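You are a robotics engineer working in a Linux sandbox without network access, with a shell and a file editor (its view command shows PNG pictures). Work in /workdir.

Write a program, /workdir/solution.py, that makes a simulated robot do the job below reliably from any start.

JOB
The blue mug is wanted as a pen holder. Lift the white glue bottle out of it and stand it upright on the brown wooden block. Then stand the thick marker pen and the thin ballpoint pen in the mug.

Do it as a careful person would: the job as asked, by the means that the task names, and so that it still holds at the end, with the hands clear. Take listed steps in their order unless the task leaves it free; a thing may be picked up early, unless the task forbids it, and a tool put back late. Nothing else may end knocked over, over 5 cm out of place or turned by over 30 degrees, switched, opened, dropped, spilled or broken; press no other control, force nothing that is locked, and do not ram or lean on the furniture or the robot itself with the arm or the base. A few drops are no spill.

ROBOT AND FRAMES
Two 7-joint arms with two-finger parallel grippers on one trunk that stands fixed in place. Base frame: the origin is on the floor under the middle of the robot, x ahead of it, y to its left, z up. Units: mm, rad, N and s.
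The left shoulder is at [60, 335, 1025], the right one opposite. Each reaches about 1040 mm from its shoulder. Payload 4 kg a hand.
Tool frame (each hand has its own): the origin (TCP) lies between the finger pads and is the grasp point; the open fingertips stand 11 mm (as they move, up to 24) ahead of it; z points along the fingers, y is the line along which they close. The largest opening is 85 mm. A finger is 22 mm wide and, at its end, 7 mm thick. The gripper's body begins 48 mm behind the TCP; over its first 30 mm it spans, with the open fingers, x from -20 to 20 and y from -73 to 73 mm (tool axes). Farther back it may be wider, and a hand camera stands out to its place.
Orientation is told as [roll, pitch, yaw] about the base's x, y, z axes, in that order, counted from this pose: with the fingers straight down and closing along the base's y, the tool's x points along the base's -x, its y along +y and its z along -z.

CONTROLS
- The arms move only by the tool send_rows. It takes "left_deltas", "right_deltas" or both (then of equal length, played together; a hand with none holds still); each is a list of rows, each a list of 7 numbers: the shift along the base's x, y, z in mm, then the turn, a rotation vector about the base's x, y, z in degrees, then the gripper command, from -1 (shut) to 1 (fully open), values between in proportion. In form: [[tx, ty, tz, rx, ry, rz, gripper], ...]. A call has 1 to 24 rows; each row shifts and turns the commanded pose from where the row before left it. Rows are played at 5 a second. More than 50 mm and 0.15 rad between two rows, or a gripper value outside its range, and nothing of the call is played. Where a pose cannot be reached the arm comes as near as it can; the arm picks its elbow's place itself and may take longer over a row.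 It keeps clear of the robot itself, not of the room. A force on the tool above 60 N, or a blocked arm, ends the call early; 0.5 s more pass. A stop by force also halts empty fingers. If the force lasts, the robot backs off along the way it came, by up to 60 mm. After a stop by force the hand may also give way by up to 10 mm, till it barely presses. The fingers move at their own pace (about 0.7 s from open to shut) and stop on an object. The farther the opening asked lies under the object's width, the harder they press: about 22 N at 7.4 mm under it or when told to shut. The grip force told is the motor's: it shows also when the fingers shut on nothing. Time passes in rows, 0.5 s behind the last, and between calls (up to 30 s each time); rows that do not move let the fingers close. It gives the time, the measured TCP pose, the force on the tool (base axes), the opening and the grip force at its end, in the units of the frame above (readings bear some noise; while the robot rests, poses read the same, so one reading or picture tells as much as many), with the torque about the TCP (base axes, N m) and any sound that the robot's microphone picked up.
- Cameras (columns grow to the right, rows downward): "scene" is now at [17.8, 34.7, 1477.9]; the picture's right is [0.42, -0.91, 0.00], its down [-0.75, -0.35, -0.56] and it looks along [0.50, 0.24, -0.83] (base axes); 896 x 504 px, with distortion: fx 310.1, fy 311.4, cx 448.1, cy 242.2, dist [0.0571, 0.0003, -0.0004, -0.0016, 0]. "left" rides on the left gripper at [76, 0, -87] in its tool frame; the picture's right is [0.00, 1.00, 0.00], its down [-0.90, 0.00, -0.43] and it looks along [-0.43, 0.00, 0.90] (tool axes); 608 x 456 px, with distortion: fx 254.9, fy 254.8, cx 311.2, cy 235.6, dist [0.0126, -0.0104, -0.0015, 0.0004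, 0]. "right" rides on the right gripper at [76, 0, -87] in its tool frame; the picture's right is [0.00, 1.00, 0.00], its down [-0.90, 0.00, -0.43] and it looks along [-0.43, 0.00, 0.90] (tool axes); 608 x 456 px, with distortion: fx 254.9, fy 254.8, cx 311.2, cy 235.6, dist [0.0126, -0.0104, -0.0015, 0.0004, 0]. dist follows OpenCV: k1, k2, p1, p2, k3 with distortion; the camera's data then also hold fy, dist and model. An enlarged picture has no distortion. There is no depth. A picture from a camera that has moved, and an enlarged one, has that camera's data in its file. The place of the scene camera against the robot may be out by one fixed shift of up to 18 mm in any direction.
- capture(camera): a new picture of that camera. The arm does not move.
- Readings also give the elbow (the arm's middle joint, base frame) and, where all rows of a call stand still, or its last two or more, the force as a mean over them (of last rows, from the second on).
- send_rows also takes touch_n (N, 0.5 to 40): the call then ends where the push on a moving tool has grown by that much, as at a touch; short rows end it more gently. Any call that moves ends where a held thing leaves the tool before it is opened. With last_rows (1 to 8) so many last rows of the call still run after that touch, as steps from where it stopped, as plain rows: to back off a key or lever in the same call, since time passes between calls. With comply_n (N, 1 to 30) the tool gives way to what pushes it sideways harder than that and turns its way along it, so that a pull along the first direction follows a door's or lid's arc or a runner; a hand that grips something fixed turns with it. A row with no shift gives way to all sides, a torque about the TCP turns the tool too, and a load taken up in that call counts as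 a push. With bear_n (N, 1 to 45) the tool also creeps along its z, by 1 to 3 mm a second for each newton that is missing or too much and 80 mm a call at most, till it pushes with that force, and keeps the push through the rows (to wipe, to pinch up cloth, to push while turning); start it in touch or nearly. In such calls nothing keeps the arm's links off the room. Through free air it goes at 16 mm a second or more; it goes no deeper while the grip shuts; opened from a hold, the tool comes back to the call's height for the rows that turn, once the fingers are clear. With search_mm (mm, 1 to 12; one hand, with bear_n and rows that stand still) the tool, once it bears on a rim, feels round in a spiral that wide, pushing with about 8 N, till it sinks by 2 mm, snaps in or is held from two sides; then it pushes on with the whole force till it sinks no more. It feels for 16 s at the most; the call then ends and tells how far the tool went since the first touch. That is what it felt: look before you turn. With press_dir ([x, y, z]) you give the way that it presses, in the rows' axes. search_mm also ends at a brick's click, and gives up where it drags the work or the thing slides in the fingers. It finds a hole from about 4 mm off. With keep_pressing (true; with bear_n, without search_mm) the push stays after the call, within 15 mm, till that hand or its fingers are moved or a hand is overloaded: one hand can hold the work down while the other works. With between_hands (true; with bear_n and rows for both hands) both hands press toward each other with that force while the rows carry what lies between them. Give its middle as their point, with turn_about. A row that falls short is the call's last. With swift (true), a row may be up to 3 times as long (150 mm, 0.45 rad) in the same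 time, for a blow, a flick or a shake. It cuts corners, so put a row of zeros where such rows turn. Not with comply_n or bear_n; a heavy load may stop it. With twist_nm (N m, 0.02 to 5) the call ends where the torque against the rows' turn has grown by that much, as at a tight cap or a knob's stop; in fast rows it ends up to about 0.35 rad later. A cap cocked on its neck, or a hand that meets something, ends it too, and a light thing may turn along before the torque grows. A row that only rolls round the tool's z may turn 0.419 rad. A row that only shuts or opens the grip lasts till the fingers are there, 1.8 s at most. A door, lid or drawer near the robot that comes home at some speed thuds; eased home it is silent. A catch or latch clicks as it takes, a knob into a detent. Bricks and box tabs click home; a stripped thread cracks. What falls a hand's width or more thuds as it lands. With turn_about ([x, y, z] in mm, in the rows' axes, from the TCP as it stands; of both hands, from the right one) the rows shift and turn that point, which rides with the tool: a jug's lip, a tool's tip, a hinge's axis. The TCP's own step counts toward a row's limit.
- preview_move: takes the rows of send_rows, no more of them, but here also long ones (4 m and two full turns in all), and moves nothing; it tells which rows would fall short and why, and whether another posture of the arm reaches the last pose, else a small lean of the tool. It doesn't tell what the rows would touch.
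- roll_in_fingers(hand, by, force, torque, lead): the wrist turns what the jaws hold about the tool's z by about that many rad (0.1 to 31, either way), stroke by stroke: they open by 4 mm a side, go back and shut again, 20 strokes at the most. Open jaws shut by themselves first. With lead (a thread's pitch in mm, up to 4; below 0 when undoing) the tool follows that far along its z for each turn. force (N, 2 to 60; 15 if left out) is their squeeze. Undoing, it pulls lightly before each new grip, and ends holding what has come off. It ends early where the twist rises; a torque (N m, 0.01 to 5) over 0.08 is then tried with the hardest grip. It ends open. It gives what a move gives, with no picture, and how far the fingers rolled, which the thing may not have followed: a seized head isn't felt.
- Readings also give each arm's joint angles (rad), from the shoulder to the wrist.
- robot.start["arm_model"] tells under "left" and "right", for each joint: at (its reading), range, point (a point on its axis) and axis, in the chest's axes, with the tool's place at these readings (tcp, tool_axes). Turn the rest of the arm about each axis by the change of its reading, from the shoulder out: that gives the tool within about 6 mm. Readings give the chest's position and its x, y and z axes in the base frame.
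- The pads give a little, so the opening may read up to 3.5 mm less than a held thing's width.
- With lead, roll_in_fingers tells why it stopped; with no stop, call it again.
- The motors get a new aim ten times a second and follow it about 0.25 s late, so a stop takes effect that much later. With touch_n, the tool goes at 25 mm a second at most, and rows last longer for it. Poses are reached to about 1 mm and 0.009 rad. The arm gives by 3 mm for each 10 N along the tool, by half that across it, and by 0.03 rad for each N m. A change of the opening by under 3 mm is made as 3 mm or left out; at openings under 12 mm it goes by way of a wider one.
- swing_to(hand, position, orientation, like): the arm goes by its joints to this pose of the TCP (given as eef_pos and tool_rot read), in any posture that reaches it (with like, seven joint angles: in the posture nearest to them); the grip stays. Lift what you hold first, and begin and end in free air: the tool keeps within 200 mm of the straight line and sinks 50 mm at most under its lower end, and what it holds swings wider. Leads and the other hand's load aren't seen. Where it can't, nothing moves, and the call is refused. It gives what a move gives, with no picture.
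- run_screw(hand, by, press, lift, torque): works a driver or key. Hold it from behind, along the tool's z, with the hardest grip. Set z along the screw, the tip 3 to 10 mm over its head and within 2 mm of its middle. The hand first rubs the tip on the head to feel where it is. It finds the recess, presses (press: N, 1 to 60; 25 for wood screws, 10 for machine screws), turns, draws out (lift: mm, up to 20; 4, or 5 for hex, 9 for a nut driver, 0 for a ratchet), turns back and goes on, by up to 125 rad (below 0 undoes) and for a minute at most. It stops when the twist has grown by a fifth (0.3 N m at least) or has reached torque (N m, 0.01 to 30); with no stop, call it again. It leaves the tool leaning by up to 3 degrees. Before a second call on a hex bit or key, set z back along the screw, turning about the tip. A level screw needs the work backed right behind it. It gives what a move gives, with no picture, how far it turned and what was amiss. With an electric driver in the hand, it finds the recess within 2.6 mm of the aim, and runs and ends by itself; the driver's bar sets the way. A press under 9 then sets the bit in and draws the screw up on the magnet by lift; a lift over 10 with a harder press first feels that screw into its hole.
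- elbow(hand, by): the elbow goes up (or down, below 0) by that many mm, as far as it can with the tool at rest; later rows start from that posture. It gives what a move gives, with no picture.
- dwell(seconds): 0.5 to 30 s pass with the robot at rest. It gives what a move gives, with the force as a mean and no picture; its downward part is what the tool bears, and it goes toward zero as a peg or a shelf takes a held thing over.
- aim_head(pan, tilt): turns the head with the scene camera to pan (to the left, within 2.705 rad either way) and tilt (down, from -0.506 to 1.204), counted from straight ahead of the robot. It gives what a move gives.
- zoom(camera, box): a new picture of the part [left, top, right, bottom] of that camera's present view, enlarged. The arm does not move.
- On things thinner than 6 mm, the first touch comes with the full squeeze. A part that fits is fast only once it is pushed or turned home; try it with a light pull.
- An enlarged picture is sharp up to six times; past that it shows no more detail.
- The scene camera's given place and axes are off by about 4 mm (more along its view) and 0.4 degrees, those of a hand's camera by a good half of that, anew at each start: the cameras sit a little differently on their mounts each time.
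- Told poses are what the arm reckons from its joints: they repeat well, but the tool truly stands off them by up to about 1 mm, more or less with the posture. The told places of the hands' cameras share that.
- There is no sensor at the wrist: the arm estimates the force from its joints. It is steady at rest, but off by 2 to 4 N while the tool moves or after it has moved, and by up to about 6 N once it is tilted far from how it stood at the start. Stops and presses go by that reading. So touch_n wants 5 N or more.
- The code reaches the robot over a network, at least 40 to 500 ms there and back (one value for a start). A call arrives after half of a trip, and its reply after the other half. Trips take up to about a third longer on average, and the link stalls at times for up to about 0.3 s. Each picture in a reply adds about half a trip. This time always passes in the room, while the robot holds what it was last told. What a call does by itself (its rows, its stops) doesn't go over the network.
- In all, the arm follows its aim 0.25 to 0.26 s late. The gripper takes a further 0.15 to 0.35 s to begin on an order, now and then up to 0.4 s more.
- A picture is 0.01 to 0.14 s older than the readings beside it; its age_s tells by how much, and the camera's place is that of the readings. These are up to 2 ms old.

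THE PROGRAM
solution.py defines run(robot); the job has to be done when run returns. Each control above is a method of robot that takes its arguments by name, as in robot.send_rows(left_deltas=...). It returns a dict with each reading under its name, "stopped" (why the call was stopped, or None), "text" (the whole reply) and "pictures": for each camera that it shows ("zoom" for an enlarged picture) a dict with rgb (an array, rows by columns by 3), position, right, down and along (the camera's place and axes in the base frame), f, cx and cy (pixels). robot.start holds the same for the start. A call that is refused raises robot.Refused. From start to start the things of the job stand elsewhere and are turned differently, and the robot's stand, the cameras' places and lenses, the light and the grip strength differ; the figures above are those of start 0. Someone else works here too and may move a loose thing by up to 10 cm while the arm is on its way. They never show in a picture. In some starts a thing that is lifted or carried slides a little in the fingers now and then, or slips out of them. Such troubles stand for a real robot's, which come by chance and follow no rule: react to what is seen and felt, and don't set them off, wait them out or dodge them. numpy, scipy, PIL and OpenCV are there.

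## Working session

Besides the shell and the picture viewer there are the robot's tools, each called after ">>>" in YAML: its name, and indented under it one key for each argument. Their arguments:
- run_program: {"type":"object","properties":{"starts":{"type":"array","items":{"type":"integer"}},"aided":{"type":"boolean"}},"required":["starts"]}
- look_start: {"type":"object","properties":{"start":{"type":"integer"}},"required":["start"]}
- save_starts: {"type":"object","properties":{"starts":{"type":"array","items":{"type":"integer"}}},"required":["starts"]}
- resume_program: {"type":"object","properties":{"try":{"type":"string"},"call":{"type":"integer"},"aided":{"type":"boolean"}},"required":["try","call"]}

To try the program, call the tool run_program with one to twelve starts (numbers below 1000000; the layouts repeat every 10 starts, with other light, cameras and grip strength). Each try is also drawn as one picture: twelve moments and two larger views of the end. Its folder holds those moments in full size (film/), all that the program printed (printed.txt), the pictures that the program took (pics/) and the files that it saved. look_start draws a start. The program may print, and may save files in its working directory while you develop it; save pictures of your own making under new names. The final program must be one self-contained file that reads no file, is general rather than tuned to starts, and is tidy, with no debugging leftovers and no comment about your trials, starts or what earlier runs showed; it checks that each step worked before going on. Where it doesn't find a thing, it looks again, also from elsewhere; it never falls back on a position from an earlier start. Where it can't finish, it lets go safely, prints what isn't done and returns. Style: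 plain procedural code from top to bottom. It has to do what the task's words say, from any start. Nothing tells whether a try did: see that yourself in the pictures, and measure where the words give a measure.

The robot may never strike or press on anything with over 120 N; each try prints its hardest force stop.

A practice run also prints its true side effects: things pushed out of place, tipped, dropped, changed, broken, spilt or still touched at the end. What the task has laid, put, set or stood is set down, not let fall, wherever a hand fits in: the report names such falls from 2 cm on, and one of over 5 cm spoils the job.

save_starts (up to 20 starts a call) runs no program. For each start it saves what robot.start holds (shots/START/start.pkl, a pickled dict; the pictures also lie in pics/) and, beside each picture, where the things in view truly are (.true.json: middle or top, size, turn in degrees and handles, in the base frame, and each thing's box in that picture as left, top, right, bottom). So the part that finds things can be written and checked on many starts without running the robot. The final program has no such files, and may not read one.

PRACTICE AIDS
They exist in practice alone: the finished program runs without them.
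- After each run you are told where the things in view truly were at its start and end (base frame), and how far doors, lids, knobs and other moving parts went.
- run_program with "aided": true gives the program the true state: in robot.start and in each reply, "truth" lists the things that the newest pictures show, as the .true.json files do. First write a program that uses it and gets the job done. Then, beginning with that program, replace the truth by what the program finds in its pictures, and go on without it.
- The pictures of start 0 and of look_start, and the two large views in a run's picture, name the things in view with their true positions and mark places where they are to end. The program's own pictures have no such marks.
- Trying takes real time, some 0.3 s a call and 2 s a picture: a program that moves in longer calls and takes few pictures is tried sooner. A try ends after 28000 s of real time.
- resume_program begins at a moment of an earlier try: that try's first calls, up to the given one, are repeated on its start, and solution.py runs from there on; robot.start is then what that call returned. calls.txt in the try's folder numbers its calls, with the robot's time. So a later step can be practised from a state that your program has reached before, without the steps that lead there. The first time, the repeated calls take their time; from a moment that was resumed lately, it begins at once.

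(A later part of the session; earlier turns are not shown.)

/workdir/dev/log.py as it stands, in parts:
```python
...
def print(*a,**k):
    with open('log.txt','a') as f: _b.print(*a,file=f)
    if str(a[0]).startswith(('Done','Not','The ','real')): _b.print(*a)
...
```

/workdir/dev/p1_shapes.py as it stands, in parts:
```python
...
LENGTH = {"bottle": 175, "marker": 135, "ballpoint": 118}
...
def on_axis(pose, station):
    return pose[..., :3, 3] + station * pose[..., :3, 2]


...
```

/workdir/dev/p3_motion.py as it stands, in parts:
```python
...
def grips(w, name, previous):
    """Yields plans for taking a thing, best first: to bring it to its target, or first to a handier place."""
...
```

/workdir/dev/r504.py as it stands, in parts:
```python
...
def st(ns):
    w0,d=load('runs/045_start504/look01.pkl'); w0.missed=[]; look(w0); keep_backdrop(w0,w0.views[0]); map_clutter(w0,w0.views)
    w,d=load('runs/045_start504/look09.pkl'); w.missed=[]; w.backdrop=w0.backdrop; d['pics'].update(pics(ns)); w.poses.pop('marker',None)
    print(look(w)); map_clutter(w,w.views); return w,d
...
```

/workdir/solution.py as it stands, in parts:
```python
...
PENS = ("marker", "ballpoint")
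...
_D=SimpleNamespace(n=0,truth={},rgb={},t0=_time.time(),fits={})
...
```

```bash
cd /workdir; cat dev/p3_motion.py
```

```text
# ---------------------------------------------------------------- moving a hand

def tool_frames(poses):
    angles = np.reshape(poses[..., 3:], (-1, 3)) * [1, 1, -1]
    turns = Rotation.from_euler("ZXY", angles, degrees=True).as_matrix() * [1, -1, -1]
    return frame(poses[..., :3], turns.reshape(poses.shape[:-1] + (3, 3)))


def tool_frame(w, hand):
    turn = Rotation.from_euler("xyz", w.read[hand + "_tool_rot"]).as_matrix()
    return frame(w.read[hand + "_eef_pos"], turn * [-1, 1, -1])


def tool_pose(w, hand):
    tool = tool_frame(w, hand)
    heading, roll, dip = Rotation.from_matrix(tool[:3, :3] * [1, -1, -1]).as_euler("ZXY", degrees=True)
    return np.r_[tool[:3, 3], nearest_turn(heading, w.arms[hand].heading), roll, -dip]


def mirrored(hand, pose):
    return np.array(pose, float) * (1 if hand == "left" else np.array([1, -1, 1, -1, -1, 1]))


def shifted(poses, shift):
    return poses + np.concatenate([shift, np.zeros_like(shift)], -1)


def apart(a, b):
    """The way between tool poses, with a degree counted as 4.5 mm."""
    return np.maximum(np.linalg.norm((a - b)[..., :3], axis=-1), 4.5 * np.linalg.norm((a - b)[..., 3:], axis=-1))


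def spaced(waypoints, pace, most=1000):
    """Poses at even steps along the lines between waypoints."""
    waypoints = np.array(waypoints)
    way = np.r_[0, np.cumsum(apart(waypoints[1:], waypoints[:-1]))]
    stations = np.linspace(0, way[-1], 1 + min(most, 1 + int(way[-1] / pace)))
    return np.column_stack([np.interp(stations, way, column) for column in waypoints.T])


def rows_for(w, hand, poses):
    """The rows that lead a hand from where it is through these poses."""
    tools = np.concatenate([tool_frame(w, hand)[None], tool_frames(poses)])
    turns = Rotation.from_matrix(tools[1:, :3, :3] @ np.swapaxes(tools[:-1, :3, :3], 1, 2))
    grip = np.full(len(poses), 2 * w.arms[hand].opening / OPEN - 1)
    return {hand + "_deltas": np.c_[np.diff(tools[:, :3, 3], axis=0), turns.as_rotvec(degrees=True), grip].tolist()}


def can_follow(w, hand, waypoints):
    poses = spaced([tool_pose(w, hand), *waypoints], 30, most=24)[1:]
    try:
        return "every row is in reach" in w.robot.preview_move(**rows_for(w, hand, poses))["text"]
    except w.robot.Refused:
        return False


def follow(w, hand, waypoints, pace, **options):
    """Moves a hand through waypoints at `pace` mm a row; tells whether it got to the last one."""
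    path = spaced([tool_pose(w, hand), *waypoints], pace)[1:]
    for first in range(0, len(path), 24):
        poses = path[first:first + 24]
        try:
            w.read = w.robot.send_rows(**rows_for(w, hand, poses), **options)
        except w.robot.Refused:
            return False
        w.arms[hand].heading = tool_pose(w, hand)[3]
        if w.read["stopped"] or apart(tool_pose(w, hand), poses[-1]) > 12:
            return False
    return True


def set_opening(w, hand, opening):
    """Opens or shuts the fingers, and tells how wide they stand then."""
    w.arms[hand].opening = opening
    w.read = w.robot.send_rows(**{hand + "_deltas": [[0, 0, 0, 0, 0, 0, 2 * opening / OPEN - 1]]})
    return w.read[hand + "_grip_width"]


def holding(w):
    """Whether a hand still holds a thing, going by its opening; one that has left it is forgotten."""
    if not w.held:
        return False
    name, width = w.held.name, w.read[w.held.hand + "_grip_width"]
    if width < 3:
        print(f"The {name} has left the fingers.")
        del w.poses[name]
        w.held = None
    elif w.held.width == CAP_WIDTH and width < 18:
        print("The bottle has slid down and hangs by its nozzle.")
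        w.held.grip, w.held.width = w.held.grip @ frame((NECK_HEIGHT - NOZZLE_HEIGHT) * UP), width
    return w.held is not None


# ---------------------------------------------------------------- reach and room

def wrist_offset(w, hand, poses):
    """From the shoulder to the wrist."""
    return on_axis(tool_frames(poses), -w.arms[hand].hand) - w.arms[hand].shoulder


def in_reach(w, hand, poses):
    """The poses, drawn level toward the shoulder or pushed from it as far as the arm needs."""
    offset = wrist_offset(w, hand, poses)
    out = np.linalg.norm(offset[..., :2], axis=-1, keepdims=True)
    least, most = (np.sqrt(np.maximum(reach ** 2 - offset[..., 2:] ** 2, 200 ** 2)) for reach in (330, 700))
    return shifted(poses, offset * [1, 1, 0] * (np.clip(out, least, most) / out - 1))


def strain(w, hand, poses):
    """What it costs that the arm, elbow up, stretches, twists and bends its wrist so far.

    The fingers are to hang below the line of the forearm: above it the wrist would flip over."""
    arm, offset = w.arms[hand], wrist_offset(w, hand, poses)
    reach = np.linalg.norm(offset, axis=-1)
    cosine = np.clip((arm.fore ** 2 + reach ** 2 - arm.upper ** 2) / (2 * arm.fore * reach), -1, 1)
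    rise = np.arcsin(offset[..., 2] / reach) - np.arccos(cosine)
    fingers = tool_frames(poses)[..., :3, 2]
    out, up = (fingers * unit(offset * [1, 1, 0])).sum(-1), fingers[..., 2]
    bend = np.degrees(np.arccos(np.clip(out * np.cos(rise) + up * np.sin(rise), -1, 1)))
    hang = out * np.sin(rise) - up * np.cos(rise)
    shares = np.minimum(np.abs([(reach - 510) / 208, (poses[..., 3] - bearing(offset)) / 160, bend / 114]), 2)
    return (0.3 * shares ** 2 + TOO_COSTLY * shares ** 30).sum(0) + 20 * np.maximum(0.25 - hang, 0) ** 2


def tightness(room):
    """What it costs to have only so many mm of room."""
    return 8 * np.exp(-room / 3.5)


def off_clutter(w, points):
    """How far points are, seen from above, from whatever else covers the bench (below 0: over it)."""
    cells = np.clip((points[..., :2] - (ZONE_X[0], ZONE_Y[0])) / 5, 0, np.array(w.clutter.shape) - 1).astype(int)
    return w.clutter[cells[..., 0], cells[..., 1]]


def crowding(w, points, rooms, ignored):
    """What it costs that points (by plan, pose and point) come near the things and the clutter."""
    clutter = np.maximum(off_clutter(w, points), points[..., 2] - w.table - CLUTTER_HEIGHT) - rooms
    cost = 4 * np.clip((15 - clutter.min((1, 2))) / 45, 0, 1)
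    for name in w.poses.keys() - ignored:
        cost += tightness((gap_to(name, w.poses[name], points, far=25.0) - rooms).min((1, 2)))
    return cost


def misgiving(w, goals):
    """What it costs to go again near where a move was blocked or a grip missed."""
    return sum(1.5 * np.exp(-apart(goals, goal) / 100) for goal in w.missed)


def hand_cost(w, hand, paths, opening, ignored=frozenset()):
    """What it costs to take a hand along each of these paths."""
    points, rooms, fingers = hand_skin(opening)
    points = carry(tool_frames(paths), points)
    other_hand = on_axis(tool_frame(w, HANDS[hand == "left"]), -60)
    return (strain(w, hand, paths).max(1) + crowding(w, points, rooms, ignored)
            + tightness((points[..., 2] - w.table - rooms)[..., ~fingers].min((1, 2)))
            + tightness(np.linalg.norm(points - other_hand, axis=-1).min((1, 2)) - 120))


def shaft(w, hand, poses, heights):
    """The way straight up from each pose, as far as the arm's reach allows."""
    return in_reach(w, hand, shifted(poses[..., None, :], np.outer(heights, UP)))


def ground_under(w, points):
    """The height that points must keep above. An empty hand leaves room for things being moved."""
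    margin = HEADROOM if w.held else 115
    ground = w.table + np.clip(margin - 2 * off_clutter(w, points), 0 if w.held else CLUTTER_HEIGHT, CLUTTER_HEIGHT)
    for name in w.poses.keys() - {w.held and w.held.name}:
        corners = carry(w.poses[name], np.vstack([part for _, part in PARTS[name]]))
        sides = ConvexHull(corners[:, :2]).equations
        over = (points[..., :2] @ sides[:, :2].T + sides[:, 2]).max(-1) < margin
        ground = np.where(over, np.maximum(ground, corners[:, 2].max()), ground)
    return ground


def route(w, hand, goal):
    """A way over all that is under it, to above the goal: level for an empty hand, low for a load."""
    start = tool_pose(w, hand)
    halfway = (start + goal) / 2
    body = hand_skin(w.arms[hand].opening)[0]
    if w.held:
        body = np.vstack([body, carry(w.held.grip, thing_skin(w.held.name))])
        halfway[3] = (2 * start[3] + goal[3]) / 3  # raised before it is turned, a pen stays over the bench
    elif apart(start, goal) > 200:
        halfway[5] = min(halfway[5], 15)  # with the fingers hanging, the wrist cannot flip over
    crossing = in_reach(w, hand, spaced([start, halfway, goal], 20))
    for _ in range(3):
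        points = carry(tool_frames(crossing), body)
        lowest = points[..., 2].min(1)
        needed = lowest + (ground_under(w, points) - points[..., 2]).max(1) + HEADROOM
        level = maximum_filter1d(needed, 3) if w.held else np.maximum(needed.max(), lowest)
        crossing = in_reach(w, hand, shifted(crossing, np.outer(level - lowest, UP)))
    return [*shaft(w, hand, start, np.arange(20, crossing[0, 2] - start[2], 20)), *crossing]


def lifting_way(w, height):
    """The way up for a thing just gripped; if it lies under the mug's handle, it is drawn out first."""
    hand, name = w.held.hand, w.held.name
    here, axis = tool_pose(w, hand), (tool_frame(w, hand) @ w.held.grip)[:3, 2]
    draws, rises = np.arange(-120, 121, 15) * w.held.lying, np.arange(5, MUG_HEIGHT, 5)
    paths = shifted(here, draws[:, None, None] * axis * [1, 1, 0] + np.outer(rises, UP))
    load = carry(tool_frames(paths) @ w.held.grip, thing_skin(name))
    cost = np.abs(draws) / 20 + hand_cost(w, hand, paths, w.held.width, {name}) + crowding(w, load, 0, {name})
    return paths[np.argmin(cost), rises <= height]


def park(w, hand):
    """Takes an empty hand back to its post, and its arm to the usual posture there."""
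    post = mirrored(hand, POST)
    for _ in range(3):
        if apart(tool_pose(w, hand), post) > 12:
            follow(w, hand, [*route(w, hand, post), post], 30)
    with suppress(w.robot.Refused):
        if w.arms[hand].opening < OPEN:
            set_opening(w, hand, OPEN)
            w.read = w.robot.elbow(hand=hand, by=200)
        astray = np.abs(w.read[hand + "_joint angles"] - POST_JOINTS).max() > 1.2
        if astray and apart(tool_pose(w, hand), post) <= 12:
            w.read = w.robot.swing_to(hand=hand, position=w.read[hand + "_eef_pos"],
                                      orientation=w.read[hand + "_tool_rot"], like=POST_JOINTS.tolist())


# ---------------------------------------------------------------- planning grips and placings

def grip_choices(w, name, hand, hemmed_in):
    """The ways to take a thing: the tool's pose and opening, its cost, and how awkward it is at the target."""
    pose = w.poses[name]
    ahead = bearing(pose[:3, 3] - w.arms[hand].shoulder)
    choices = []
    if name == "bottle" and pose[2, 2] > 0.8:
        for turn, tilt in itertools.product(range(-60, 61, 15), (20, 30, 40, 50, 60)):
            choices.append(SimpleNamespace(
                key=(hand, turn, tilt), lying=False, station=NECK_HEIGHT, spot=on_axis(pose, NECK_HEIGHT),
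                pad=(-10, 0, fingertip(CAP_WIDTH) - 1), angles=(ahead + turn, 0, tilt), upright=tilt,
                width=CAP_WIDTH, opening=70, cost=(turn / 45) ** 2 + ((tilt - 40) / 40) ** 2, awkward=0))
    else:
        # A lying thing is taken by the pads' corners near one end, so that it can be raised on the other.
        # One that is hemmed in is taken wherever the fingers fit, even with the hand leaning aside.
        usual = (0,), (0,), (-45, -20, 10, 20, 30, 36, 42), (20, 12)
        unusual = (0, 0.25, 0.5, 0.75, 1), (0, -15, 15), (-45, -20, 20, 36), (12,)
        for key in itertools.product((1, -1), (0, -15, 15, -30, 30), *(unusual if hemmed_in else usual)):
            end, skew, inset, roll, slant, spare = key
            width, outward = LYING_WIDTH[name], end * pose[:3, 2]
            station = np.interp(inset, (0, 1), GRIP_STATIONS[name][::end])
            spot = on_axis(pose, station) - min(LYING_HEIGHT[name] - 1, 11) * UP
            spot[2] = max(spot[2], w.table + 1 + (width / 2 + 7) * np.sin(np.radians(abs(roll))))
            tilt = np.degrees(np.arcsin(outward[2])) - slant
            choices.append(SimpleNamespace(
                key=(hand, *key), lying=True, station=station, spot=spot,
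                pad=(11 * np.sign(slant), 0, fingertip(width)),
                angles=(nearest_turn(bearing(outward) + skew, ahead), roll, tilt),
                upright=(90 if name in PENS else 90 * end) - slant,
                width=width, opening=min(OPEN, round(width + spare + abs(skew) / 5)),
                cost=abs(skew) / 25 + abs(roll) / width,
                awkward=((slant - 36) / 30) ** 2 + 20 * inset + (name == "ballpoint" and end == 1)))
    over_target = on_axis(w.poses[TARGET[name]], 140)
    facing = bearing(over_target - w.arms[hand].shoulder)
    for choice in choices:
        turn = tool_frames(np.r_[0, 0, 0, choice.angles])[:3, :3]
        choice.hand, choice.goal = hand, np.r_[choice.spot - turn @ choice.pad, choice.angles]
        choice.awkward += min(strain(w, hand, np.r_[over_target, facing, 0, choice.upright - 10 * (name in PENS)]), 4)
    return choices


def as_held(w, name, plan, tool):
    """A thing as it will sit in the tool once the jaws have centred it."""
    local = np.linalg.inv(tool) @ w.poses[name]
    axis = unit(local[:3, 2] * [1, 0, 1])
    turn = Rotation.align_vectors([axis], [local[:3, 2]])[0].as_matrix()
    grip = frame(on_axis(local, plan.station) * [1, 0, 1] - plan.station * axis, turn @ local[:3, :3])
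    foot = LENGTH[name] if name in PENS and plan.station < LENGTH[name] / 2 else 0
    return SimpleNamespace(name=name, hand=plan.hand, grip=grip, foot=foot, width=plan.width, lying=plan.lying)


def swing_cost(w, name, plan):
    """What it costs that closing jaws swing a thing into line with them, and so nearer to others."""
    tool = tool_frames(plan.goal)
    ends = np.stack([w.poses[name], tool @ as_held(w, name, plan, tool).grip])
    swing = np.linspace(*carry(ends, thing_skin(name)), 4)[None]
    return (crowding(w, swing, 0, {name}) - crowding(w, swing[:, :1], 0, {name}))[0]


def grips(w, name, previous):
    """Yields plans for taking a thing, best first: to bring it to its target, or first to a handier place."""
    keep, hands = (previous.key, [previous.hand]) if previous else (None, HANDS)
    for hemmed_in in (False, True):
        options = []
        for plan in [plan for hand in hands for plan in grip_choices(w, name, hand, hemmed_in)]:
            path = shaft(w, plan.hand, plan.goal, (20, 45, 70, 100, 130, 165, 200))
            plan.near = path[1 if plan.lying else 2]
            if not plan.lying:
                path[:5] = shifted(plan.goal, np.outer((20, 45, 70, 100, 130), UP))
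            risk = hand_cost(w, plan.hand, np.vstack([plan.goal, path])[None], plan.opening)[0]
            if plan.lying and risk < TOO_COSTLY:
                risk += swing_cost(w, name, plan)
            if risk < TOO_COSTLY:
                plan.cost += risk + misgiving(w, plan.goal) - (plan.key == keep)
                options += [(plan.cost + plan.awkward, TARGET[name], plan), (plan.cost + DETOUR, None, plan)]
        for _, target, plan in sorted(options, key=lambda option: option[0])[:30]:
            if plan.key == keep or placings(w, as_held(w, name, plan, tool_frames(plan.goal)), target, None):
                yield plan


def next_grip_cost(w, name, poses):
    """What it will cost the handier hand to take a thing at a good slant, once it lies in each of these poses."""
    points, rooms, _ = hand_skin(min(OPEN, round(LYING_WIDTH[name] + 20)))
    costs = []
    for hand, end in itertools.product(HANDS, (1, -1) if name in PENS else (1,)):
        spots = on_axis(poses, GRIP_STATIONS[name][end < 0])[:, :2]
        heading = nearest_turn(bearing(end * poses[:, :3, 2]), bearing(spots - w.arms[hand].shoulder[:2]))
        goals = np.column_stack(np.broadcast_arrays(*spots.T, w.table + 27, heading, 0, -36))
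        costs.append(strain(w, hand, goals) + crowding(w, carry(tool_frames(goals[:, None]), points), rooms, {name}))
    return np.min(costs, axis=0)


def placings(w, held, target, previous):
    """Plans for setting a held thing down on the block, in the mug or on the bench, best first.

    A plan is searched as six numbers: the hand's turn from the heading of its arm, its roll, the
    thing's lean away from the hand, the (x, y) of its foot from the middle, and the gap under it."""
    name, hand = held.name, held.hand
    foot = on_axis(held.grip, held.foot)
    down = unit(foot - on_axis(held.grip, LENGTH[name] / 2))
    upright = np.degrees(np.arctan2(-down[0], down[2]))
    if target == "mug":
        spot, lean = on_axis(w.poses["mug"], MUG_FLOOR), 10
        low, high = np.array([(-60, -18, -18, -25, -25, -4), (60, 18, 22, 25, 25, 10)])
    elif target == "block":
        spot, lean = on_axis(w.poses["block"], BLOCK_HEIGHT), 0
        low, high = np.array([(-60, 0, 0, 0, 0, 0), (60, 0, 0, 0, 0, 0)])
    else:
        spot, lean = np.array([w.front + 180, 0, w.table]), 90 * np.sign(upright) * held.lying
        least = 0.6 * lean if name in PENS else lean
        low, high = np.sort([(-150, 0, least, -80, -250, 0), (150, 0, lean, 80, 250, 0)], axis=0)
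    opening = min(OPEN, round(held.width + (12 if name in PENS else 26)))
    load = carry(held.grip, thing_skin(name))
    lowest = np.vstack([load, hand_parts(held.width)[0][0], hand_parts(held.width)[1][0]])

    def rate(numbers):
        feet = spot + np.c_[numbers[:, 3:5], np.zeros(len(numbers))]
        heading = bearing(feet - w.arms[hand].shoulder) + numbers[:, 0]
        goals = np.c_[np.zeros_like(feet), heading, numbers[:, 1], upright - numbers[:, 2]]
        turns = tool_frames(goals)[:, :3, :3]
        goals[:, :2] = (feet - turns @ foot)[:, :2]
        goals[:, 2] = spot[2] + numbers[:, 5] - (turns[:, 2] @ lowest.T).min(1)
        out = -turns @ down if target == "mug" else np.tile(UP, (len(goals), 1))
        depth = (MUG_HEIGHT - MUG_FLOOR if target == "mug" else 10) + HEADROOM - numbers[:, 5:]
        paths = np.stack([shifted(goals, share * depth * out / out[:, 2:]) for share in (0, 0.5, 1)], 1)
        clear = shifted(goals, 55 * unit(UP - turns[:, :, 2]))
        risk = (hand_cost(w, hand, np.concatenate([paths, clear[:, None]], 1), opening, {name})
                + crowding(w, carry(tool_frames(paths), load), 0, {name, "block"} if target == "block" else {name}))
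        cost = risk + misgiving(w, goals)
        cost += (((numbers[:, :3] - (0, 0, lean)) / (60 if target else 200, 25, 25)) ** 2).sum(1)
        if target == "mug":
            # A pen is to lean outward a little, close to the rim that it will rest on, and to touch the floor.
            at_rim = numbers[:, 3:5] + (MUG_HEIGHT - MUG_FLOOR) * out[:, :2] / out[:, 2:]
            cost += (((MUG_BORE - LYING_HEIGHT[name] - 9 - np.linalg.norm(at_rim, axis=1)) / 7) ** 2
                     + (((numbers[:, 3:5] - 0.3 * at_rim) / 12) ** 2).sum(1) + ((numbers[:, 5] + 4) / 16) ** 2)
        elif target == "block":
            cost += 1.5 * (turns @ held.grip[:3, 0] @ w.poses["block"][:3, 1]) ** 2
        elif held.lying:
            cost += next_grip_cost(w, name, tool_frames(goals) @ held.grip)
        return [SimpleNamespace(hand=hand, opening=0, release=opening, numbers=numbers[i], gap=numbers[i, 5],
                                goal=goals[i], near=paths[i, 2], clear=clear[i], cost=cost[i], risk=risk[i])
                for i in range(len(numbers))]

    dice = np.random.default_rng(0)
    plans = rate(dice.uniform(low, high, (240 if target != "block" else 40, 6)))
    for spread in (0.15, 0.08, 0.04):
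        best = np.repeat([plan.numbers for plan in sorted(plans, key=lambda plan: plan.cost)[:8]], 10, 0)
        plans += rate(np.clip(dice.normal(best, spread * (high - low)), low, high))
    if previous:
        plans += rate(previous.numbers[None])
        plans[-1].cost -= 0.7
    varied = []
    for plan in sorted(plans, key=lambda plan: plan.cost):
        if plan.risk < TOO_COSTLY and all(abs(plan.goal[3] - other.goal[3]) > 12 for other in varied):
            varied.append(plan)
    return varied
```

```bash
cd /workdir; cat dev/p1_shapes.py; cat dev/force.py dev/drop.py dev/r504.py dev/build.sh dev/ev.sh
```

```text
"""Stands the glue bottle on the wooden block, then the marker and the ballpoint pen in the mug.

A hand that is not working waits at a post from which its camera watches the bench. Each thing
is found by fitting its coloured shape to the pictures of all three cameras, and every move is
checked against these shapes. Units are mm and degrees. A tool pose is (x, y, z, heading, roll,
tilt): tilt 0 points the fingers down, a positive tilt raises them toward the heading, camera on top.
"""
import itertools
from contextlib import suppress
from functools import lru_cache
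from types import SimpleNamespace

import cv2
import numpy as np
from scipy.ndimage import maximum_filter1d
from scipy.optimize import least_squares
from scipy.spatial import ConvexHull
from scipy.spatial.transform import Rotation

HANDS = ("left", "right")
CAMERAS = ("scene", "left", "right")
PENS = ("marker", "ballpoint")
UP = np.array([0.0, 0.0, 1.0])

ZONE_X, ZONE_Y = (400, 1080), (-420, 420)  # what the arms can reach of the bench
ZONE_MIDDLE = np.array([740, 0, 780])
CLUTTER_HEIGHT = 90                        # assumed for whatever else covers the wood

POST = (480, 340, 1080, -50, 0, 55)        # poses of the left hand; the right one's are mirror images
POST_JOINTS = np.array([-0.8, 0.2, -0.2, 2.0, -1.0, 1.2, 2.1])  # elbow up, with room to turn in every joint
LOOKOUTS = [(660, 130, 1090, -25, 0, 25), (760, 330, 1080, -65, 0, 45), (520, 120, 1120, -30, 0, 10)]
COARSE = (12, 6, 3, 1.5, 0.7, 0.3)         # steps of a fit that may start far off
CHANCE = 0.3                               # a shape matches this well by chance
OPEN = 85
HEADROOM = 25                              # under the hand and its load on the way
TOO_COSTLY = 7                             # a plan of this cost is too tight or too far to reach
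DETOUR = 3                                 # the cost of setting a thing down on the bench to take it anew
MOST_TRIES, TRIES_IN_A_ROW = 16, 8         # for each thing

MUG_HEIGHT, MUG_FLOOR, MUG_BORE = 95, 7, 35.5
BLOCK_HEIGHT = 22
NECK_HEIGHT, CAP_WIDTH = 125, 29           # the pads cover the bottle's cap from its neck up
NOZZLE_HEIGHT = 165                        # where fingers that slide off the cap catch again
LENGTH = {"bottle": 175, "marker": 135, "ballpoint": 118}
LYING_WIDTH = {"bottle": 66, "marker": 17.5, "ballpoint": 9}
LYING_HEIGHT = {"bottle": 21, "marker": 9, "ballpoint": 4.5}  # of the axis
GRIP_STATIONS = {"bottle": (90, 50), "marker": (122, 13), "ballpoint": (110, 8)}  # toward either end
TARGET = {"bottle": "block", "marker": "mug", "ballpoint": "mug"}


# ---------------------------------------------------------------- frames and shapes

def frame(position=(0, 0, 0), rotation=np.eye(3)):
    """A 4 x 4 pose, or a stack of them."""
    shape = np.broadcast_shapes(np.shape(position)[:-1], np.shape(rotation)[:-2])
    result = np.tile(np.eye(4), shape + (1, 1))
    result[..., :3, :3] = rotation
    result[..., :3, 3] = position
    return result


def carry(pose, points):
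    """Points of a pose's own frame (or of each in a stack) in the outer frame."""
    return points @ np.swapaxes(pose[..., :3, :3], -1, -2) + pose[..., None, :3, 3]


def within(pose, points):
    """Points of the outer frame in a pose's own frame."""
    return (points - pose[:3, 3]) @ pose[:3, :3]


def on_axis(pose, station):
    return pose[..., :3, 3] + station * pose[..., :3, 2]


def turned_about(pivot, rotation_vector):
    turn = Rotation.from_rotvec(rotation_vector).as_matrix()
    return frame(pivot - turn @ pivot, turn)


def unit(vector):
    return vector / np.linalg.norm(vector, axis=-1, keepdims=True)


def bearing(vector):
    return np.degrees(np.arctan2(vector[..., 1], vector[..., 0]))


def nearest_turn(angle, reference):
    return reference + (angle - reference + 180) % 360 - 180


def box(xs, ys, zs):
    return np.array(list(itertools.product(xs, ys, zs)), float)


def turned(*rings, sides=16):
    """Corners of a solid round z, from rings of (z, radius) or (z, radius in x, radius in y)."""
    angles = np.arange(sides) * 2 * np.pi / sides
    return np.array([(r[1] * np.cos(a), r[-1] * np.sin(a), r[0]) for r in rings for a in angles])


def handle_parts():
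    line = [(38, 78), (55, 81), (68, 70), (72, 56), (66, 40), (54, 25), (38, 17)]
    ball = np.vstack([np.diag([3.5, 6.5, 3.5]), -np.diag([3.5, 6.5, 3.5]), box((-2, 2), (-4, 4), (-2, 2))])
    return [("blue", np.vstack([ball + (a[0], 0, a[1]), ball + (b[0], 0, b[1])]))
            for a, b in zip(line, line[1:])]


# Each thing as convex parts with their colours; z runs up from the foot, or along a pen.
PARTS = {
    "mug": [("blue", turned((0, 36), (4, 38.5), (MUG_HEIGHT, 38.5), sides=24)),
            ("any", turned((MUG_HEIGHT - 0.1, 38.5), (MUG_HEIGHT, 38.5), sides=24))] + handle_parts(),
    "bottle": [("label", turned((0, 30, 18), (4, 33, 21), (92, 33, 21))),
               ("label", turned((92, 33, 21), (100, 33, 21), (133, 13))),
               ("purple", turned((133, 14.3), (151, 14.3))),
               ("purple", turned((151, 7), (175, 3)))],
    "block": [("brown", np.vstack([box((-60, 60), (-35, 35), (2, 19)),
                                   box((-57, 57), (-32, 32), (0, BLOCK_HEIGHT))]))],
    "marker": [("black", turned((0, 8.3), (8, 8.3))),
               ("white", turned((8, 8.6), (87, 8.6))),
               ("black", turned((87, 9), (135, 9)))],
    "ballpoint": [("teal or black", turned((0, 4.1), (35, 4.1), sides=8)),
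                  ("teal", turned((35, 4.1), (71, 4.1), sides=8)),
                  ("black", turned((71, 4.7), (104, 4.7), (118, 1), sides=8))],
}
KEY_PART = {"mug": 0, "bottle": 2, "block": 0, "marker": 1, "ballpoint": 1}  # the most telling one
WEIGHT = {"purple": 3, "teal": 2, "label": 0.35, "any": 0}                   # of a colour, if not 1


def middle(name):
    """The middle of a thing's most telling part, in its own frame."""
    corners = PARTS[name][KEY_PART[name]][1]
    return (corners.min(0) + corners.max(0)) / 2


def fingertip(opening):
    """How far the fingertips stand ahead of the TCP."""
    return np.sqrt(57.15 ** 2 - (opening / 2 - 5.7) ** 2) - 33


def hand_parts(opening):
    """The hand as (convex part, room to leave round it), in the tool frame; fingers first."""
    half, tip = opening / 2, fingertip(opening)
    finger = np.vstack([box((-11, 11), (half, half + 7), (tip - 38, tip)),
                        box((-8, 8), (half + 13,), (tip - 42, tip - 7))])
    linkage = np.vstack([box((-14, 14), (half + 1, half + 29), (tip - 42,)),
                         box((-19, 19), (half + 1,), (tip - 50,)),
                         box((-19, 19), (60 + half / 6,), (-58 - 0.6 * half, -70 - 0.6 * half)),
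                         box((-19, 19), (7, 38), (-85,))])
    mirror = np.array([1, -1, 1])
    return [(finger, 0), (finger * mirror, 0), (linkage, 2), (linkage * mirror, 2),
            (box((-20, 20), (-22, 22), (-100, -48)), 2),
            (box((-54, -20), (-16, 16), (-122, -80)), 5),
            (box((68, 106), (-15, 15), (-117, -80)), 5),
            (box((36, 75), (-46, 46), (-163, -134)), 6),
            (turned((-98, 38), (-260, 38), sides=8), 6),
            (turned((-250, 52), (-358, 52), sides=8), 10)]


def skin(corners, spacing):
    """Points spread along the edges of a convex part."""
    edges = {tuple(sorted(pair)) for face in ConvexHull(corners).simplices
             for pair in itertools.combinations(face, 2)}
    points = np.vstack([corners] + [
        np.linspace(corners[a], corners[b], 2 + int(np.linalg.norm(corners[a] - corners[b]) / spacing))
        for a, b in sorted(edges)])
    return points[np.unique(np.round(points / spacing), axis=0, return_index=True)[1]]


@lru_cache(maxsize=None)
def hand_skin(opening):
    """Points on the hand, the room to leave round each, and which of them are on the fingers."""
    parts = [(skin(corners, 7 + 2.2 * room), room) for corners, room in hand_parts(opening)]
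    rooms = np.concatenate([np.full(len(points), room) for points, room in parts])
    return np.vstack([points for points, _ in parts]), rooms, rooms == 0


@lru_cache(maxsize=None)
def thing_skin(name):
    spacing = {"bottle": 14, "marker": 7, "ballpoint": 4}[name]
    return np.vstack([skin(corners, spacing) for _, corners in PARTS[name]])


@lru_cache(maxsize=None)
def thing_faces(name):
    """The planes that bound each part of a thing, and the corners of a box round all of it."""
    corners = np.vstack([part for _, part in PARTS[name]])
    faces = [np.unique(ConvexHull(part).equations.round(3), axis=0) for _, part in PARTS[name]]
    return faces, corners.min(0), corners.max(0)


def gap_to(name, pose, points, far=40.0):
    """How far each point is from a thing (below 0: inside it), up to `far`."""
    faces, low, high = thing_faces(name)
    local = within(pose, points)
    near = np.all((local > low - far) & (local < high + far), axis=-1)
    local = local[near]
    found = np.min([(local @ planes[:, :3].T + planes[:, 3]).max(1) for planes in faces], axis=0)
    if name == "mug":
        found = np.maximum(found, MUG_BORE - np.hypot(local[:, 0], local[:, 1]))
    gaps = np.full(near.shape, far)
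    gaps[near] = np.minimum(found, far)
    return gaps


def displacement(name, before, after):
    """How far a thing has moved between two poses; the spin of a round thing hardly counts."""
    marks = np.array([[0, 0, 0], [0, 0, LENGTH.get(name, 0)], [30 if name == "block" else 3, 0, 0]], float)
    return np.linalg.norm(carry(after, marks) - carry(before, marks), axis=1).max()



# ======== DEV: force a detour for each pen
_D.moved=set()
_gc=grip_choices
def grip_choices(w,name,hand):
    cs=_gc(w,name,hand)
    return [c for c in cs if c.key[2]<0 and c.key[3]!=0] if name in PENS and name not in _D.moved else cs
_lg=let_go
def let_go(w,opening,clear):
    _D.moved.add(w.held.name); _lg(w,opening,clear)

# ======== DEV: let things fall once on the way, to practise recovery
_DROP={'bottle':0.0,'marker':1.0,'ballpoint':1.0}
_follow=follow
_dropped=set()
def follow(w,hand,waypoints,pace,**options):
    if w.held and pace==15 and w.held.name not in _dropped:
        name=w.held.name; _dropped.add(name)
        rng=np.random.default_rng(int(sum(w.robot.start['left_eef_pos'])*10)+len(name))
        if rng.random()<_DROP[name]:
            path=spaced([tool_pose(w,hand),*waypoints],pace)
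            if name=='bottle':
                p=tool_pose(w,hand); p[2]=w.table+260; q=p.copy(); q[:2]=w.poses['mug'][:2,3]+(-60,170); r=q.copy()
                r[2]=w.table+160; r[4]=rng.uniform(-30,30); r[5]+=rng.choice([-40,35])
                _follow(w,hand,[p,q,r],pace)
            else:
                k=int(rng.uniform(0.3,1)*len(path))
                _follow(w,hand,list(path[1:k+1]),pace)
            print('DEV DROP',name,tool_pose(w,hand))
            set_opening(w,hand,min(85,w.held.width+(50 if name=='bottle' else 6))); w.read=w.robot.dwell(seconds=1.0); _follow(w,hand,[shifted(tool_pose(w,hand),60*UP)],15); set_opening(w,hand,0)
            return False
    return _follow(w,hand,waypoints,pace,**options)
exec(open('dev/rp.py').read())
def pics(ns):
    out={}
    for cam,n in zip(CAMERAS,ns):
        f=f'runs/044_start504/pics/{n:03d}_zoom'; p=json.load(open(f+'.json')); p['rgb']=cv2.imread(f+'.png')[...,::-1].copy(); out[cam]=p
    return out
def st(ns):
    w0,d=load('runs/045_start504/look01.pkl'); w0.missed=[]; look(w0); keep_backdrop(w0,w0.views[0]); map_clutter(w0,w0.views)
    w,d=load('runs/045_start504/look09.pkl'); w.missed=[]; w.backdrop=w0.backdrop; d['pics'].update(pics(ns)); w.poses.pop('marker',None)
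    print(look(w)); map_clutter(w,w.views); return w,d
if __name__=='__main__':
  ims=[]
  for ns in ((80,81,82),(113,114,115)):
    w,d=st(ns); ims.append(np.hstack([overlay(w,d,v) for v in w.views]))
    for n in LENGTH: print(n,on_axis(w.poses[n],0),on_axis(w.poses[n],LENGTH[n]))
    name='marker'; plans=[p for h in HANDS for p in grip_choices(w,name,h)]
    for plan in plans:
        path = shaft(w, plan.hand, plan.goal, (20, 45, 70, 100, 130, 165, 200)); P=np.vstack([plan.goal, path])[None]
        plan.risk = hand_cost(w, plan.hand, P, plan.opening)[0]; plan.sw=swing_cost(w,name,plan); plan.st=strain(w,plan.hand,P).max()
        pts,rooms,_=hand_skin(plan.opening); pts=carry(tool_frames(P),pts)
        plan.g={n[:3]:round((gap_to(n,w.poses[n],pts,25.)-rooms).min()) for n in w.poses}
    for p in sorted(plans,key=lambda p:p.cost+p.risk+p.sw)[:8]:
        print(p.key,f'cost{p.cost:.1f} risk{p.risk:.1f} sw{p.sw:.1f} strain{p.st:.1f}',p.g,[f'{pl[0].cost:.1f}' if pl else None for t in ('mug',None) for pl in [placings(w,as_held(w,name,p,tool_frames(p.goal)),t,None)]])
  W=min(i.shape[1] for i in ims); cv2.imwrite('my/r504.jpg',np.vstack([i[:,:W] for i in ims]))
#!/bin/bash
cd /workdir
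python - "$1" <<'PY'
import sys
parts=[open(f'dev/{n}.py').read().strip('\n') for n in ('p1_shapes','p2_vision','p3_motion','p4_task')]
s='\n\n\n'.join(parts)+'\n'
open('dev/clean.py','w').write(s)
open('solution.py','w').write(s+(open('dev/log.py').read() if sys.argv[1]=='log' else ''))
PY
python -m py_compile solution.py && wc -l solution.py
#!/bin/bash
# events of runs: plans, stops, moved things
for r in "$@"; do echo "== $r"; python - runs/$r/log.txt <<'PY'
import sys,re
last=None
for l in open(sys.argv[1]):
    l=l.rstrip().replace(', ',',')
    if l.startswith('LOOK'):
        n=l.split()[0]; out=[]
        for p in l.split(' | ')[1:]:
            m=re.search(r' d\[(.*?)\]',p); err=max(abs(int(x)) for x in m.group(1).split(',')) if m else 0
            if err>7 or 'NONE' in p or ('@' in p and 'held' not in p and n!='LOOK1'): out.append(p)
        if out: print(n,' | '.join(out)[:200])
    elif l.startswith('  plan'):
        k=re.sub(r' cpu.*','',l); key=k[k.index(']')+1:]
        if key!=last: print(k)
        last=key
    elif l.startswith('   t'):
        if 'STOP' in l and not ' touch ' in l and 'changed' not in l or ('STOP' in l and '-v' in sys.argv): print(re.sub(r' F\[.*?\]','',l)[:160])
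        elif 'STOP' in l: print(re.sub(r' F\[.*?\]','',l).split(' STOP')[0],'touch')
    elif l.startswith('   elbow'):
        q=eval(l[l.index('['):l.index(']')+1])
        if q[5]<0.5 or q[1]>0.5: print(l)
    elif l.startswith('   grip') or l.startswith('BENCH') or l.startswith('CLOSE_IN'): pass
    else: print(l[:150])
PY
done
```

```bash
cd /workdir; cat dev/log.py; cat dev/rp.py; cat > dev/r504b.py <<'EOF'
src=open('dev/r504.py').read().split("if __name__")[0]
exec(src)
import time
for ns in ((80,81,82),(113,114,115)):
    w,d=st(ns)
    for n in LENGTH: print(n,on_axis(w.poses[n],0),on_axis(w.poses[n],LENGTH[n]))
    t=time.time()
    for p in itertools.islice(grips(w,'marker',None),5):
        print(p.key,p.goal.round(),round(p.cost,1),round(p.awkward,1),round(time.time()-t,1))
EOF
python dev/r504b.py
```

```text
# ======== DEV LOGGING (not part of the final program)
import time as _time, pickle as _pickle, builtins as _b
def print(*a,**k):
    with open('log.txt','a') as f: _b.print(*a,file=f)
    if str(a[0]).startswith(('Done','Not','The ','real')): _b.print(*a)
np.set_printoptions(precision=1, suppress=True, linewidth=200)
_NM={'mug':'mug','bottle':'glue bottle','block':'burnishing block','marker':'marker pen','ballpoint':'ballpoint pen'}
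_D=SimpleNamespace(n=0,truth={},rgb={},t0=_time.time(),fits={})
class _R:
    def __init__(s,r): s.r=r; s.start=r.start; s.Refused=r.Refused
    def __getattr__(s,k):
        f=getattr(s.r,k)
        def g(**kw):
            try: r=f(**kw)
            except s.Refused as e:
                print('   REFUSED',k,str(e)[:300]); raise
            if k=='zoom':
                _D.rgb[kw['camera']]=r['pictures']['zoom']
                _D.truth.update({t['name']:t for t in r.get('truth') or []})
            elif k=='send_rows':
                h='left' if 'left_deltas' in kw else 'right'; w=_D.w; old=w.read; w.read=r; p=tool_pose(w,h); w.read=old
                ex={a:b for a,b in r.items() if a not in('text','truth','pictures','t','chest position','chest axes','head pan, tilt','stopped') and not a.startswith(('left_','right_','left joints','right joints','stopped')) and b is not None}
                print(f"   t{r['t']:.0f} {h[0]} n{len(kw[h+'_deltas'])} {p.round(0).astype(int).tolist()} w{r[h+'_grip_width']} F{r[h+'_ft_force']} q{np.round(r[h+'_joint angles'],1).tolist()}",('STOP '+r['stopped'][:75]) if r['stopped'] else '',str(ex)[:200] if ex else '')
            elif k in('elbow','swing_to'): print('   SWING',k,kw['hand'],np.round(r[kw['hand']+'_joint angles'],1).tolist(),r['stopped'])
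            elif k=='preview_move' and 'every row is in reach' not in r['text']: print('   PREVIEW',r['text'][:300].replace('\n',' '))
            return r
        return g
_set_up=set_up
def set_up(robot):
    _D.w=_set_up(_R(robot)); return _D.w
def _overlay(w,view):
    im=_D.rgb[view.camera]['rgb'][...,::-1].copy(); im[~view.free]=im[~view.free]//4*3+np.uint8([0,0,50])
    for n,p in w.poses.items():
        for _,c in PARTS[n]:
            px,d=project(view,carry(p,c))
            if d.min()>15: cv2.polylines(im,[outline(px)],True,(0,255,0),1,cv2.LINE_AA,shift=4)
    return cv2.resize(im,(int(im.shape[1]*456/im.shape[0]),456))
_look=look
def look(w,whole=110):
    _D.truth={}; t0=_time.process_time()
    before=dict(poses=dict(w.poses),held=w.held and dict(vars(w.held)),belief=w.belief,table=w.table,cameras={k:dict(vars(v)) for k,v in w.cameras.items()})
    seen=_look(w,whole); _D.n+=1; s=''
    for n in PARTS:
        if n not in w.poses: s+=f' {n[:3]}:NONE'; continue
        p=w.poses[n]; fit=judge(evidence_for(w,n,w.views),n,p); c=on_axis(p,LENGTH[n]/2) if n in LENGTH else p[:3,3]
        s+=f" | {n[:3]}{'' if n in seen else ' held' if w.held and w.held.name==n else ' UNSEEN'} m{fit.match:.2f} s{fit.shown:.1f}"
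        old=before['poses'].get(n)
        if old is None or displacement(n,old,p)>6: s+=f" @{c.round().astype(int).tolist()} y{bearing(p[:3,2] if n in PENS else p[:3,0]):.0f} e{np.degrees(np.arcsin(np.clip(p[2,2],-1,1))):.0f}"
        t=_D.truth.get(_NM[n])
        if t:
            if n=='mug': c=carry(p,np.array([[19.,0,47]]))[0]
            if n=='block': c=c+11*UP
            s+=f" d{(c-t['centre']).round().astype(int).tolist()}".replace(', ',',')
    print(f"LOOK{_D.n} tb{w.table:.1f} cpu{_time.process_time()-t0:.1f}",s)
    if w.held: print('   grip foot',on_axis(w.held.grip,w.held.foot),'top',on_axis(w.held.grip,LENGTH[w.held.name]-w.held.foot),'axis',(w.held.grip[:3,2]*57.3))
    cv2.imwrite(f'look{_D.n:02d}.jpg',np.hstack([_overlay(w,v) for v in w.views]),[1,80])
    _pickle.dump(dict(before=before,after=dict(w.poses),read={k:v for k,v in w.read.items() if k!='pictures'},arms=w.arms,truth=_D.truth,whole=whole,
        pics={k:dict(v,rgb=cv2.imencode('.png',v['rgb'])[1]) for k,v in _D.rgb.items()}),open(f'look{_D.n:02d}.pkl','wb'))
    return seen
_fb=find_bench
def find_bench(w,views):
    r=_fb(w,views); print('BENCH',r,w.table)
    _pickle.dump(dict(before=dict(poses={},held=None,belief=None,table=0,cameras={k:dict(vars(v),error=np.eye(4),wood=np.float32([0.03,-0.12,5])) for k,v in w.cameras.items()}),read={k:v for k,v in w.read.items() if k!='pictures'},arms=w.arms,truth=_D.truth,
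        pics={k:dict(v,rgb=cv2.imencode('.png',v['rgb'])[1]) for k,v in _D.rgb.items()}),open(f'look00.pkl','wb'))
    return r
_close_in=close_in
def close_in(w,needed,planner):
    def pl(previous):
        t0=_time.process_time()
        for o in planner(previous):
            print(f"  plan {o.hand} cost{o.cost:.2f} goal{o.goal.round().astype(int).tolist()}",getattr(o,'key',''),getattr(o,'numbers',''),f'cpu{_time.process_time()-t0:.1f}'); yield o
    print('CLOSE_IN',needed,w.held and w.held.name)
    r=_close_in(w,needed,pl)
    if r is None: print('  NO PLAN')
    return r
_run=run
def run(robot):
    _run(robot); print('real',round(_time.time()-_D.t0),'cpu',round(_time.process_time()))
import pickle,glob,time,sys,json,copy
exec(open('dev/clean.py').read())
np.set_printoptions(precision=1,suppress=True,linewidth=220)
NM={'mug':'mug','bottle':'glue bottle','block':'burnishing block','marker':'marker pen','ballpoint':'ballpoint pen'}
def load(f):
    d=pickle.load(open(f,'rb'))
    for p in d['pics'].values(): p['rgb']=cv2.imdecode(p['rgb'],1)
    b=d['before']
    w=SimpleNamespace(backdrop=None,read=d['read'],arms=d['arms'],poses=dict(b['poses']),held=b['held'] and SimpleNamespace(**b['held']),belief=b['belief'],table=b['table'],
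        cameras={k:SimpleNamespace(**v) for k,v in b['cameras'].items()})
    w.robot=SimpleNamespace(zoom=lambda camera,box:{'pictures':{'zoom':d['pics'][camera]}})
    return w,d
def true_pose(w,n,t):
    tb,w.table=w.table,765.; c=np.array(t['centre'][:2]); a=np.radians(t['yaw'])
    if n=='mug': c=c-18*np.array([np.cos(a),np.sin(a)])
    p=resting_pose(w,n,n in PENS,[*c,a*60]); w.table=tb
    if n in PENS: p[:2,3]+=c-on_axis(p,LENGTH[n]/2)[:2]
    return p
def overlay(w,d,view):
    im=d['pics'][view.camera]['rgb'][...,::-1].copy(); im[~view.free]=im[~view.free]//4*3+np.uint8([0,0,50])
    for n,p in w.poses.items():
        for _,c in PARTS[n]:
            px,dd=project(view,carry(p,c))
            if dd.min()>15: cv2.polylines(im,[outline(px)],True,(0,255,0),1,cv2.LINE_AA,shift=4)
    return cv2.resize(im,(int(im.shape[1]*456/im.shape[0]),456))
def report(w,d,seen):
    s=''
    for n in PARTS:
        if n not in w.poses: s+=f' | {n[:3]} NONE'; continue
        p=w.poses[n]; fit=judge(evidence_for(w,n,w.views),n,p); c=on_axis(p,LENGTH[n]/2) if n in LENGTH else p[:3,3]
        s+=f" | {n[:3]}{'' if n in seen else ' held' if w.held and w.held.name==n else ' UNSEEN'} m{fit.match:.2f} s{fit.shown:.1f}"
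        t=d['truth'].get(NM[n])
        if t:
            if n=='mug': c=carry(p,np.array([[18.,0,47]]))[0]
            if n=='block': c=c+11*UP
            s+=f" d{(c-t['centre']).round().astype(int).tolist()}".replace(', ',',')
    return f'tb{w.table:.1f}'+s
{'ballpoint', 'mug', 'bottle', 'marker', 'block'}
bottle [ 750.6 -171.9  787.3] [ 750.6 -171.9  962.3]
marker [578.1 -70.  774.3] [515.3  49.6 774.3]
ballpoint [620.5 -80.3 769.8] [ 621.8 -198.3  769.8]
('right', -1, 0, 0, 0, 36, 20) [574. -63. 792. -62.   0. -36.] 1.3 0.3 1.8
('right', -1, 0, 0, 0, 36, 12) [574. -63. 792. -62.   0. -36.] 2.1 0.3 2.5
('right', -1, -15, 0, 0, 36, 20) [573. -64. 792. -77.   0. -36.] 2.3 0.3 3.2
('right', 1, 15, 0, 0, 36, 20) [518.  42. 792. 133.   0. -36.] 2.5 0.3 3.9
('right', 1, 15, 0, 0, 42, 20) [516.  44. 791. 133.   0. -42.] 2.8 0.1 4.5
{'ballpoint', 'mug', 'bottle', 'marker', 'block'}
bottle [ 750.1 -171.8  787.2] [ 750.1 -171.8  962.2]
marker [ 633.5 -144.   774.2] [709.5 -32.4 774.2]
ballpoint [620.3 -81.3 769.7] [ 621.6 -199.3  769.7]
('right', 1, 0, 0.5, 0, -20, 12) [673. -86. 793.  56.   0.  20.] 2.1 17.5 4.9
('right', -1, 0, 0.5, 0, 36, 12) [ 669.  -93.  792. -124.    0.  -36.] 2.3 10.3 6.2
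('right', 1, 0, 0.75, 0, -20, 12) [ 657. -109.  793.   56.    0.   20.] 2.3 22.5 7.4
('right', -1, 0, 0.5, 0, 20, 12) [ 673.  -86.  793. -124.    0.  -20.] 2.5 14.3 8.6
('right', -1, 0, 0.25, 0, 20, 12) [ 657. -109.  793. -124.    0.  -20.] 2.7 9.3 9.8
```

```bash
cd /workdir; cat > dev/force.py <<'EOF'

# ======== DEV: force an unusual grip for the first take of each pen
_D.moved=set()
_gc=grip_choices
def grip_choices(w,name,hand,hemmed_in):
    if name not in PENS or name in _D.moved or _D.tries.get(name,0)>2: return _gc(w,name,hand,hemmed_in)
    rng=np.random.default_rng(abs(int(sum(w.robot.start['left_eef_pos'])*10))+len(name))
    inset=rng.choice([0.25,0.5,0.5,0.75,1]); roll=rng.choice([0,15])
    return [c for c in _gc(w,name,hand,True) if c.key[3]==inset and abs(c.key[4])==roll] if hemmed_in else []
_D.tries={}
_take=take
def take(w,name):
    _D.tries[name]=_D.tries.get(name,0)+1; return _take(w,name)
_lg=let_go
def let_go(w,opening,clear):
    _D.moved.add(w.held.name); _lg(w,opening,clear)
EOF
bash dev/build.sh log; cat dev/force.py >> solution.py; python -m py_compile solution.py
```

```text
1386 solution.py
```

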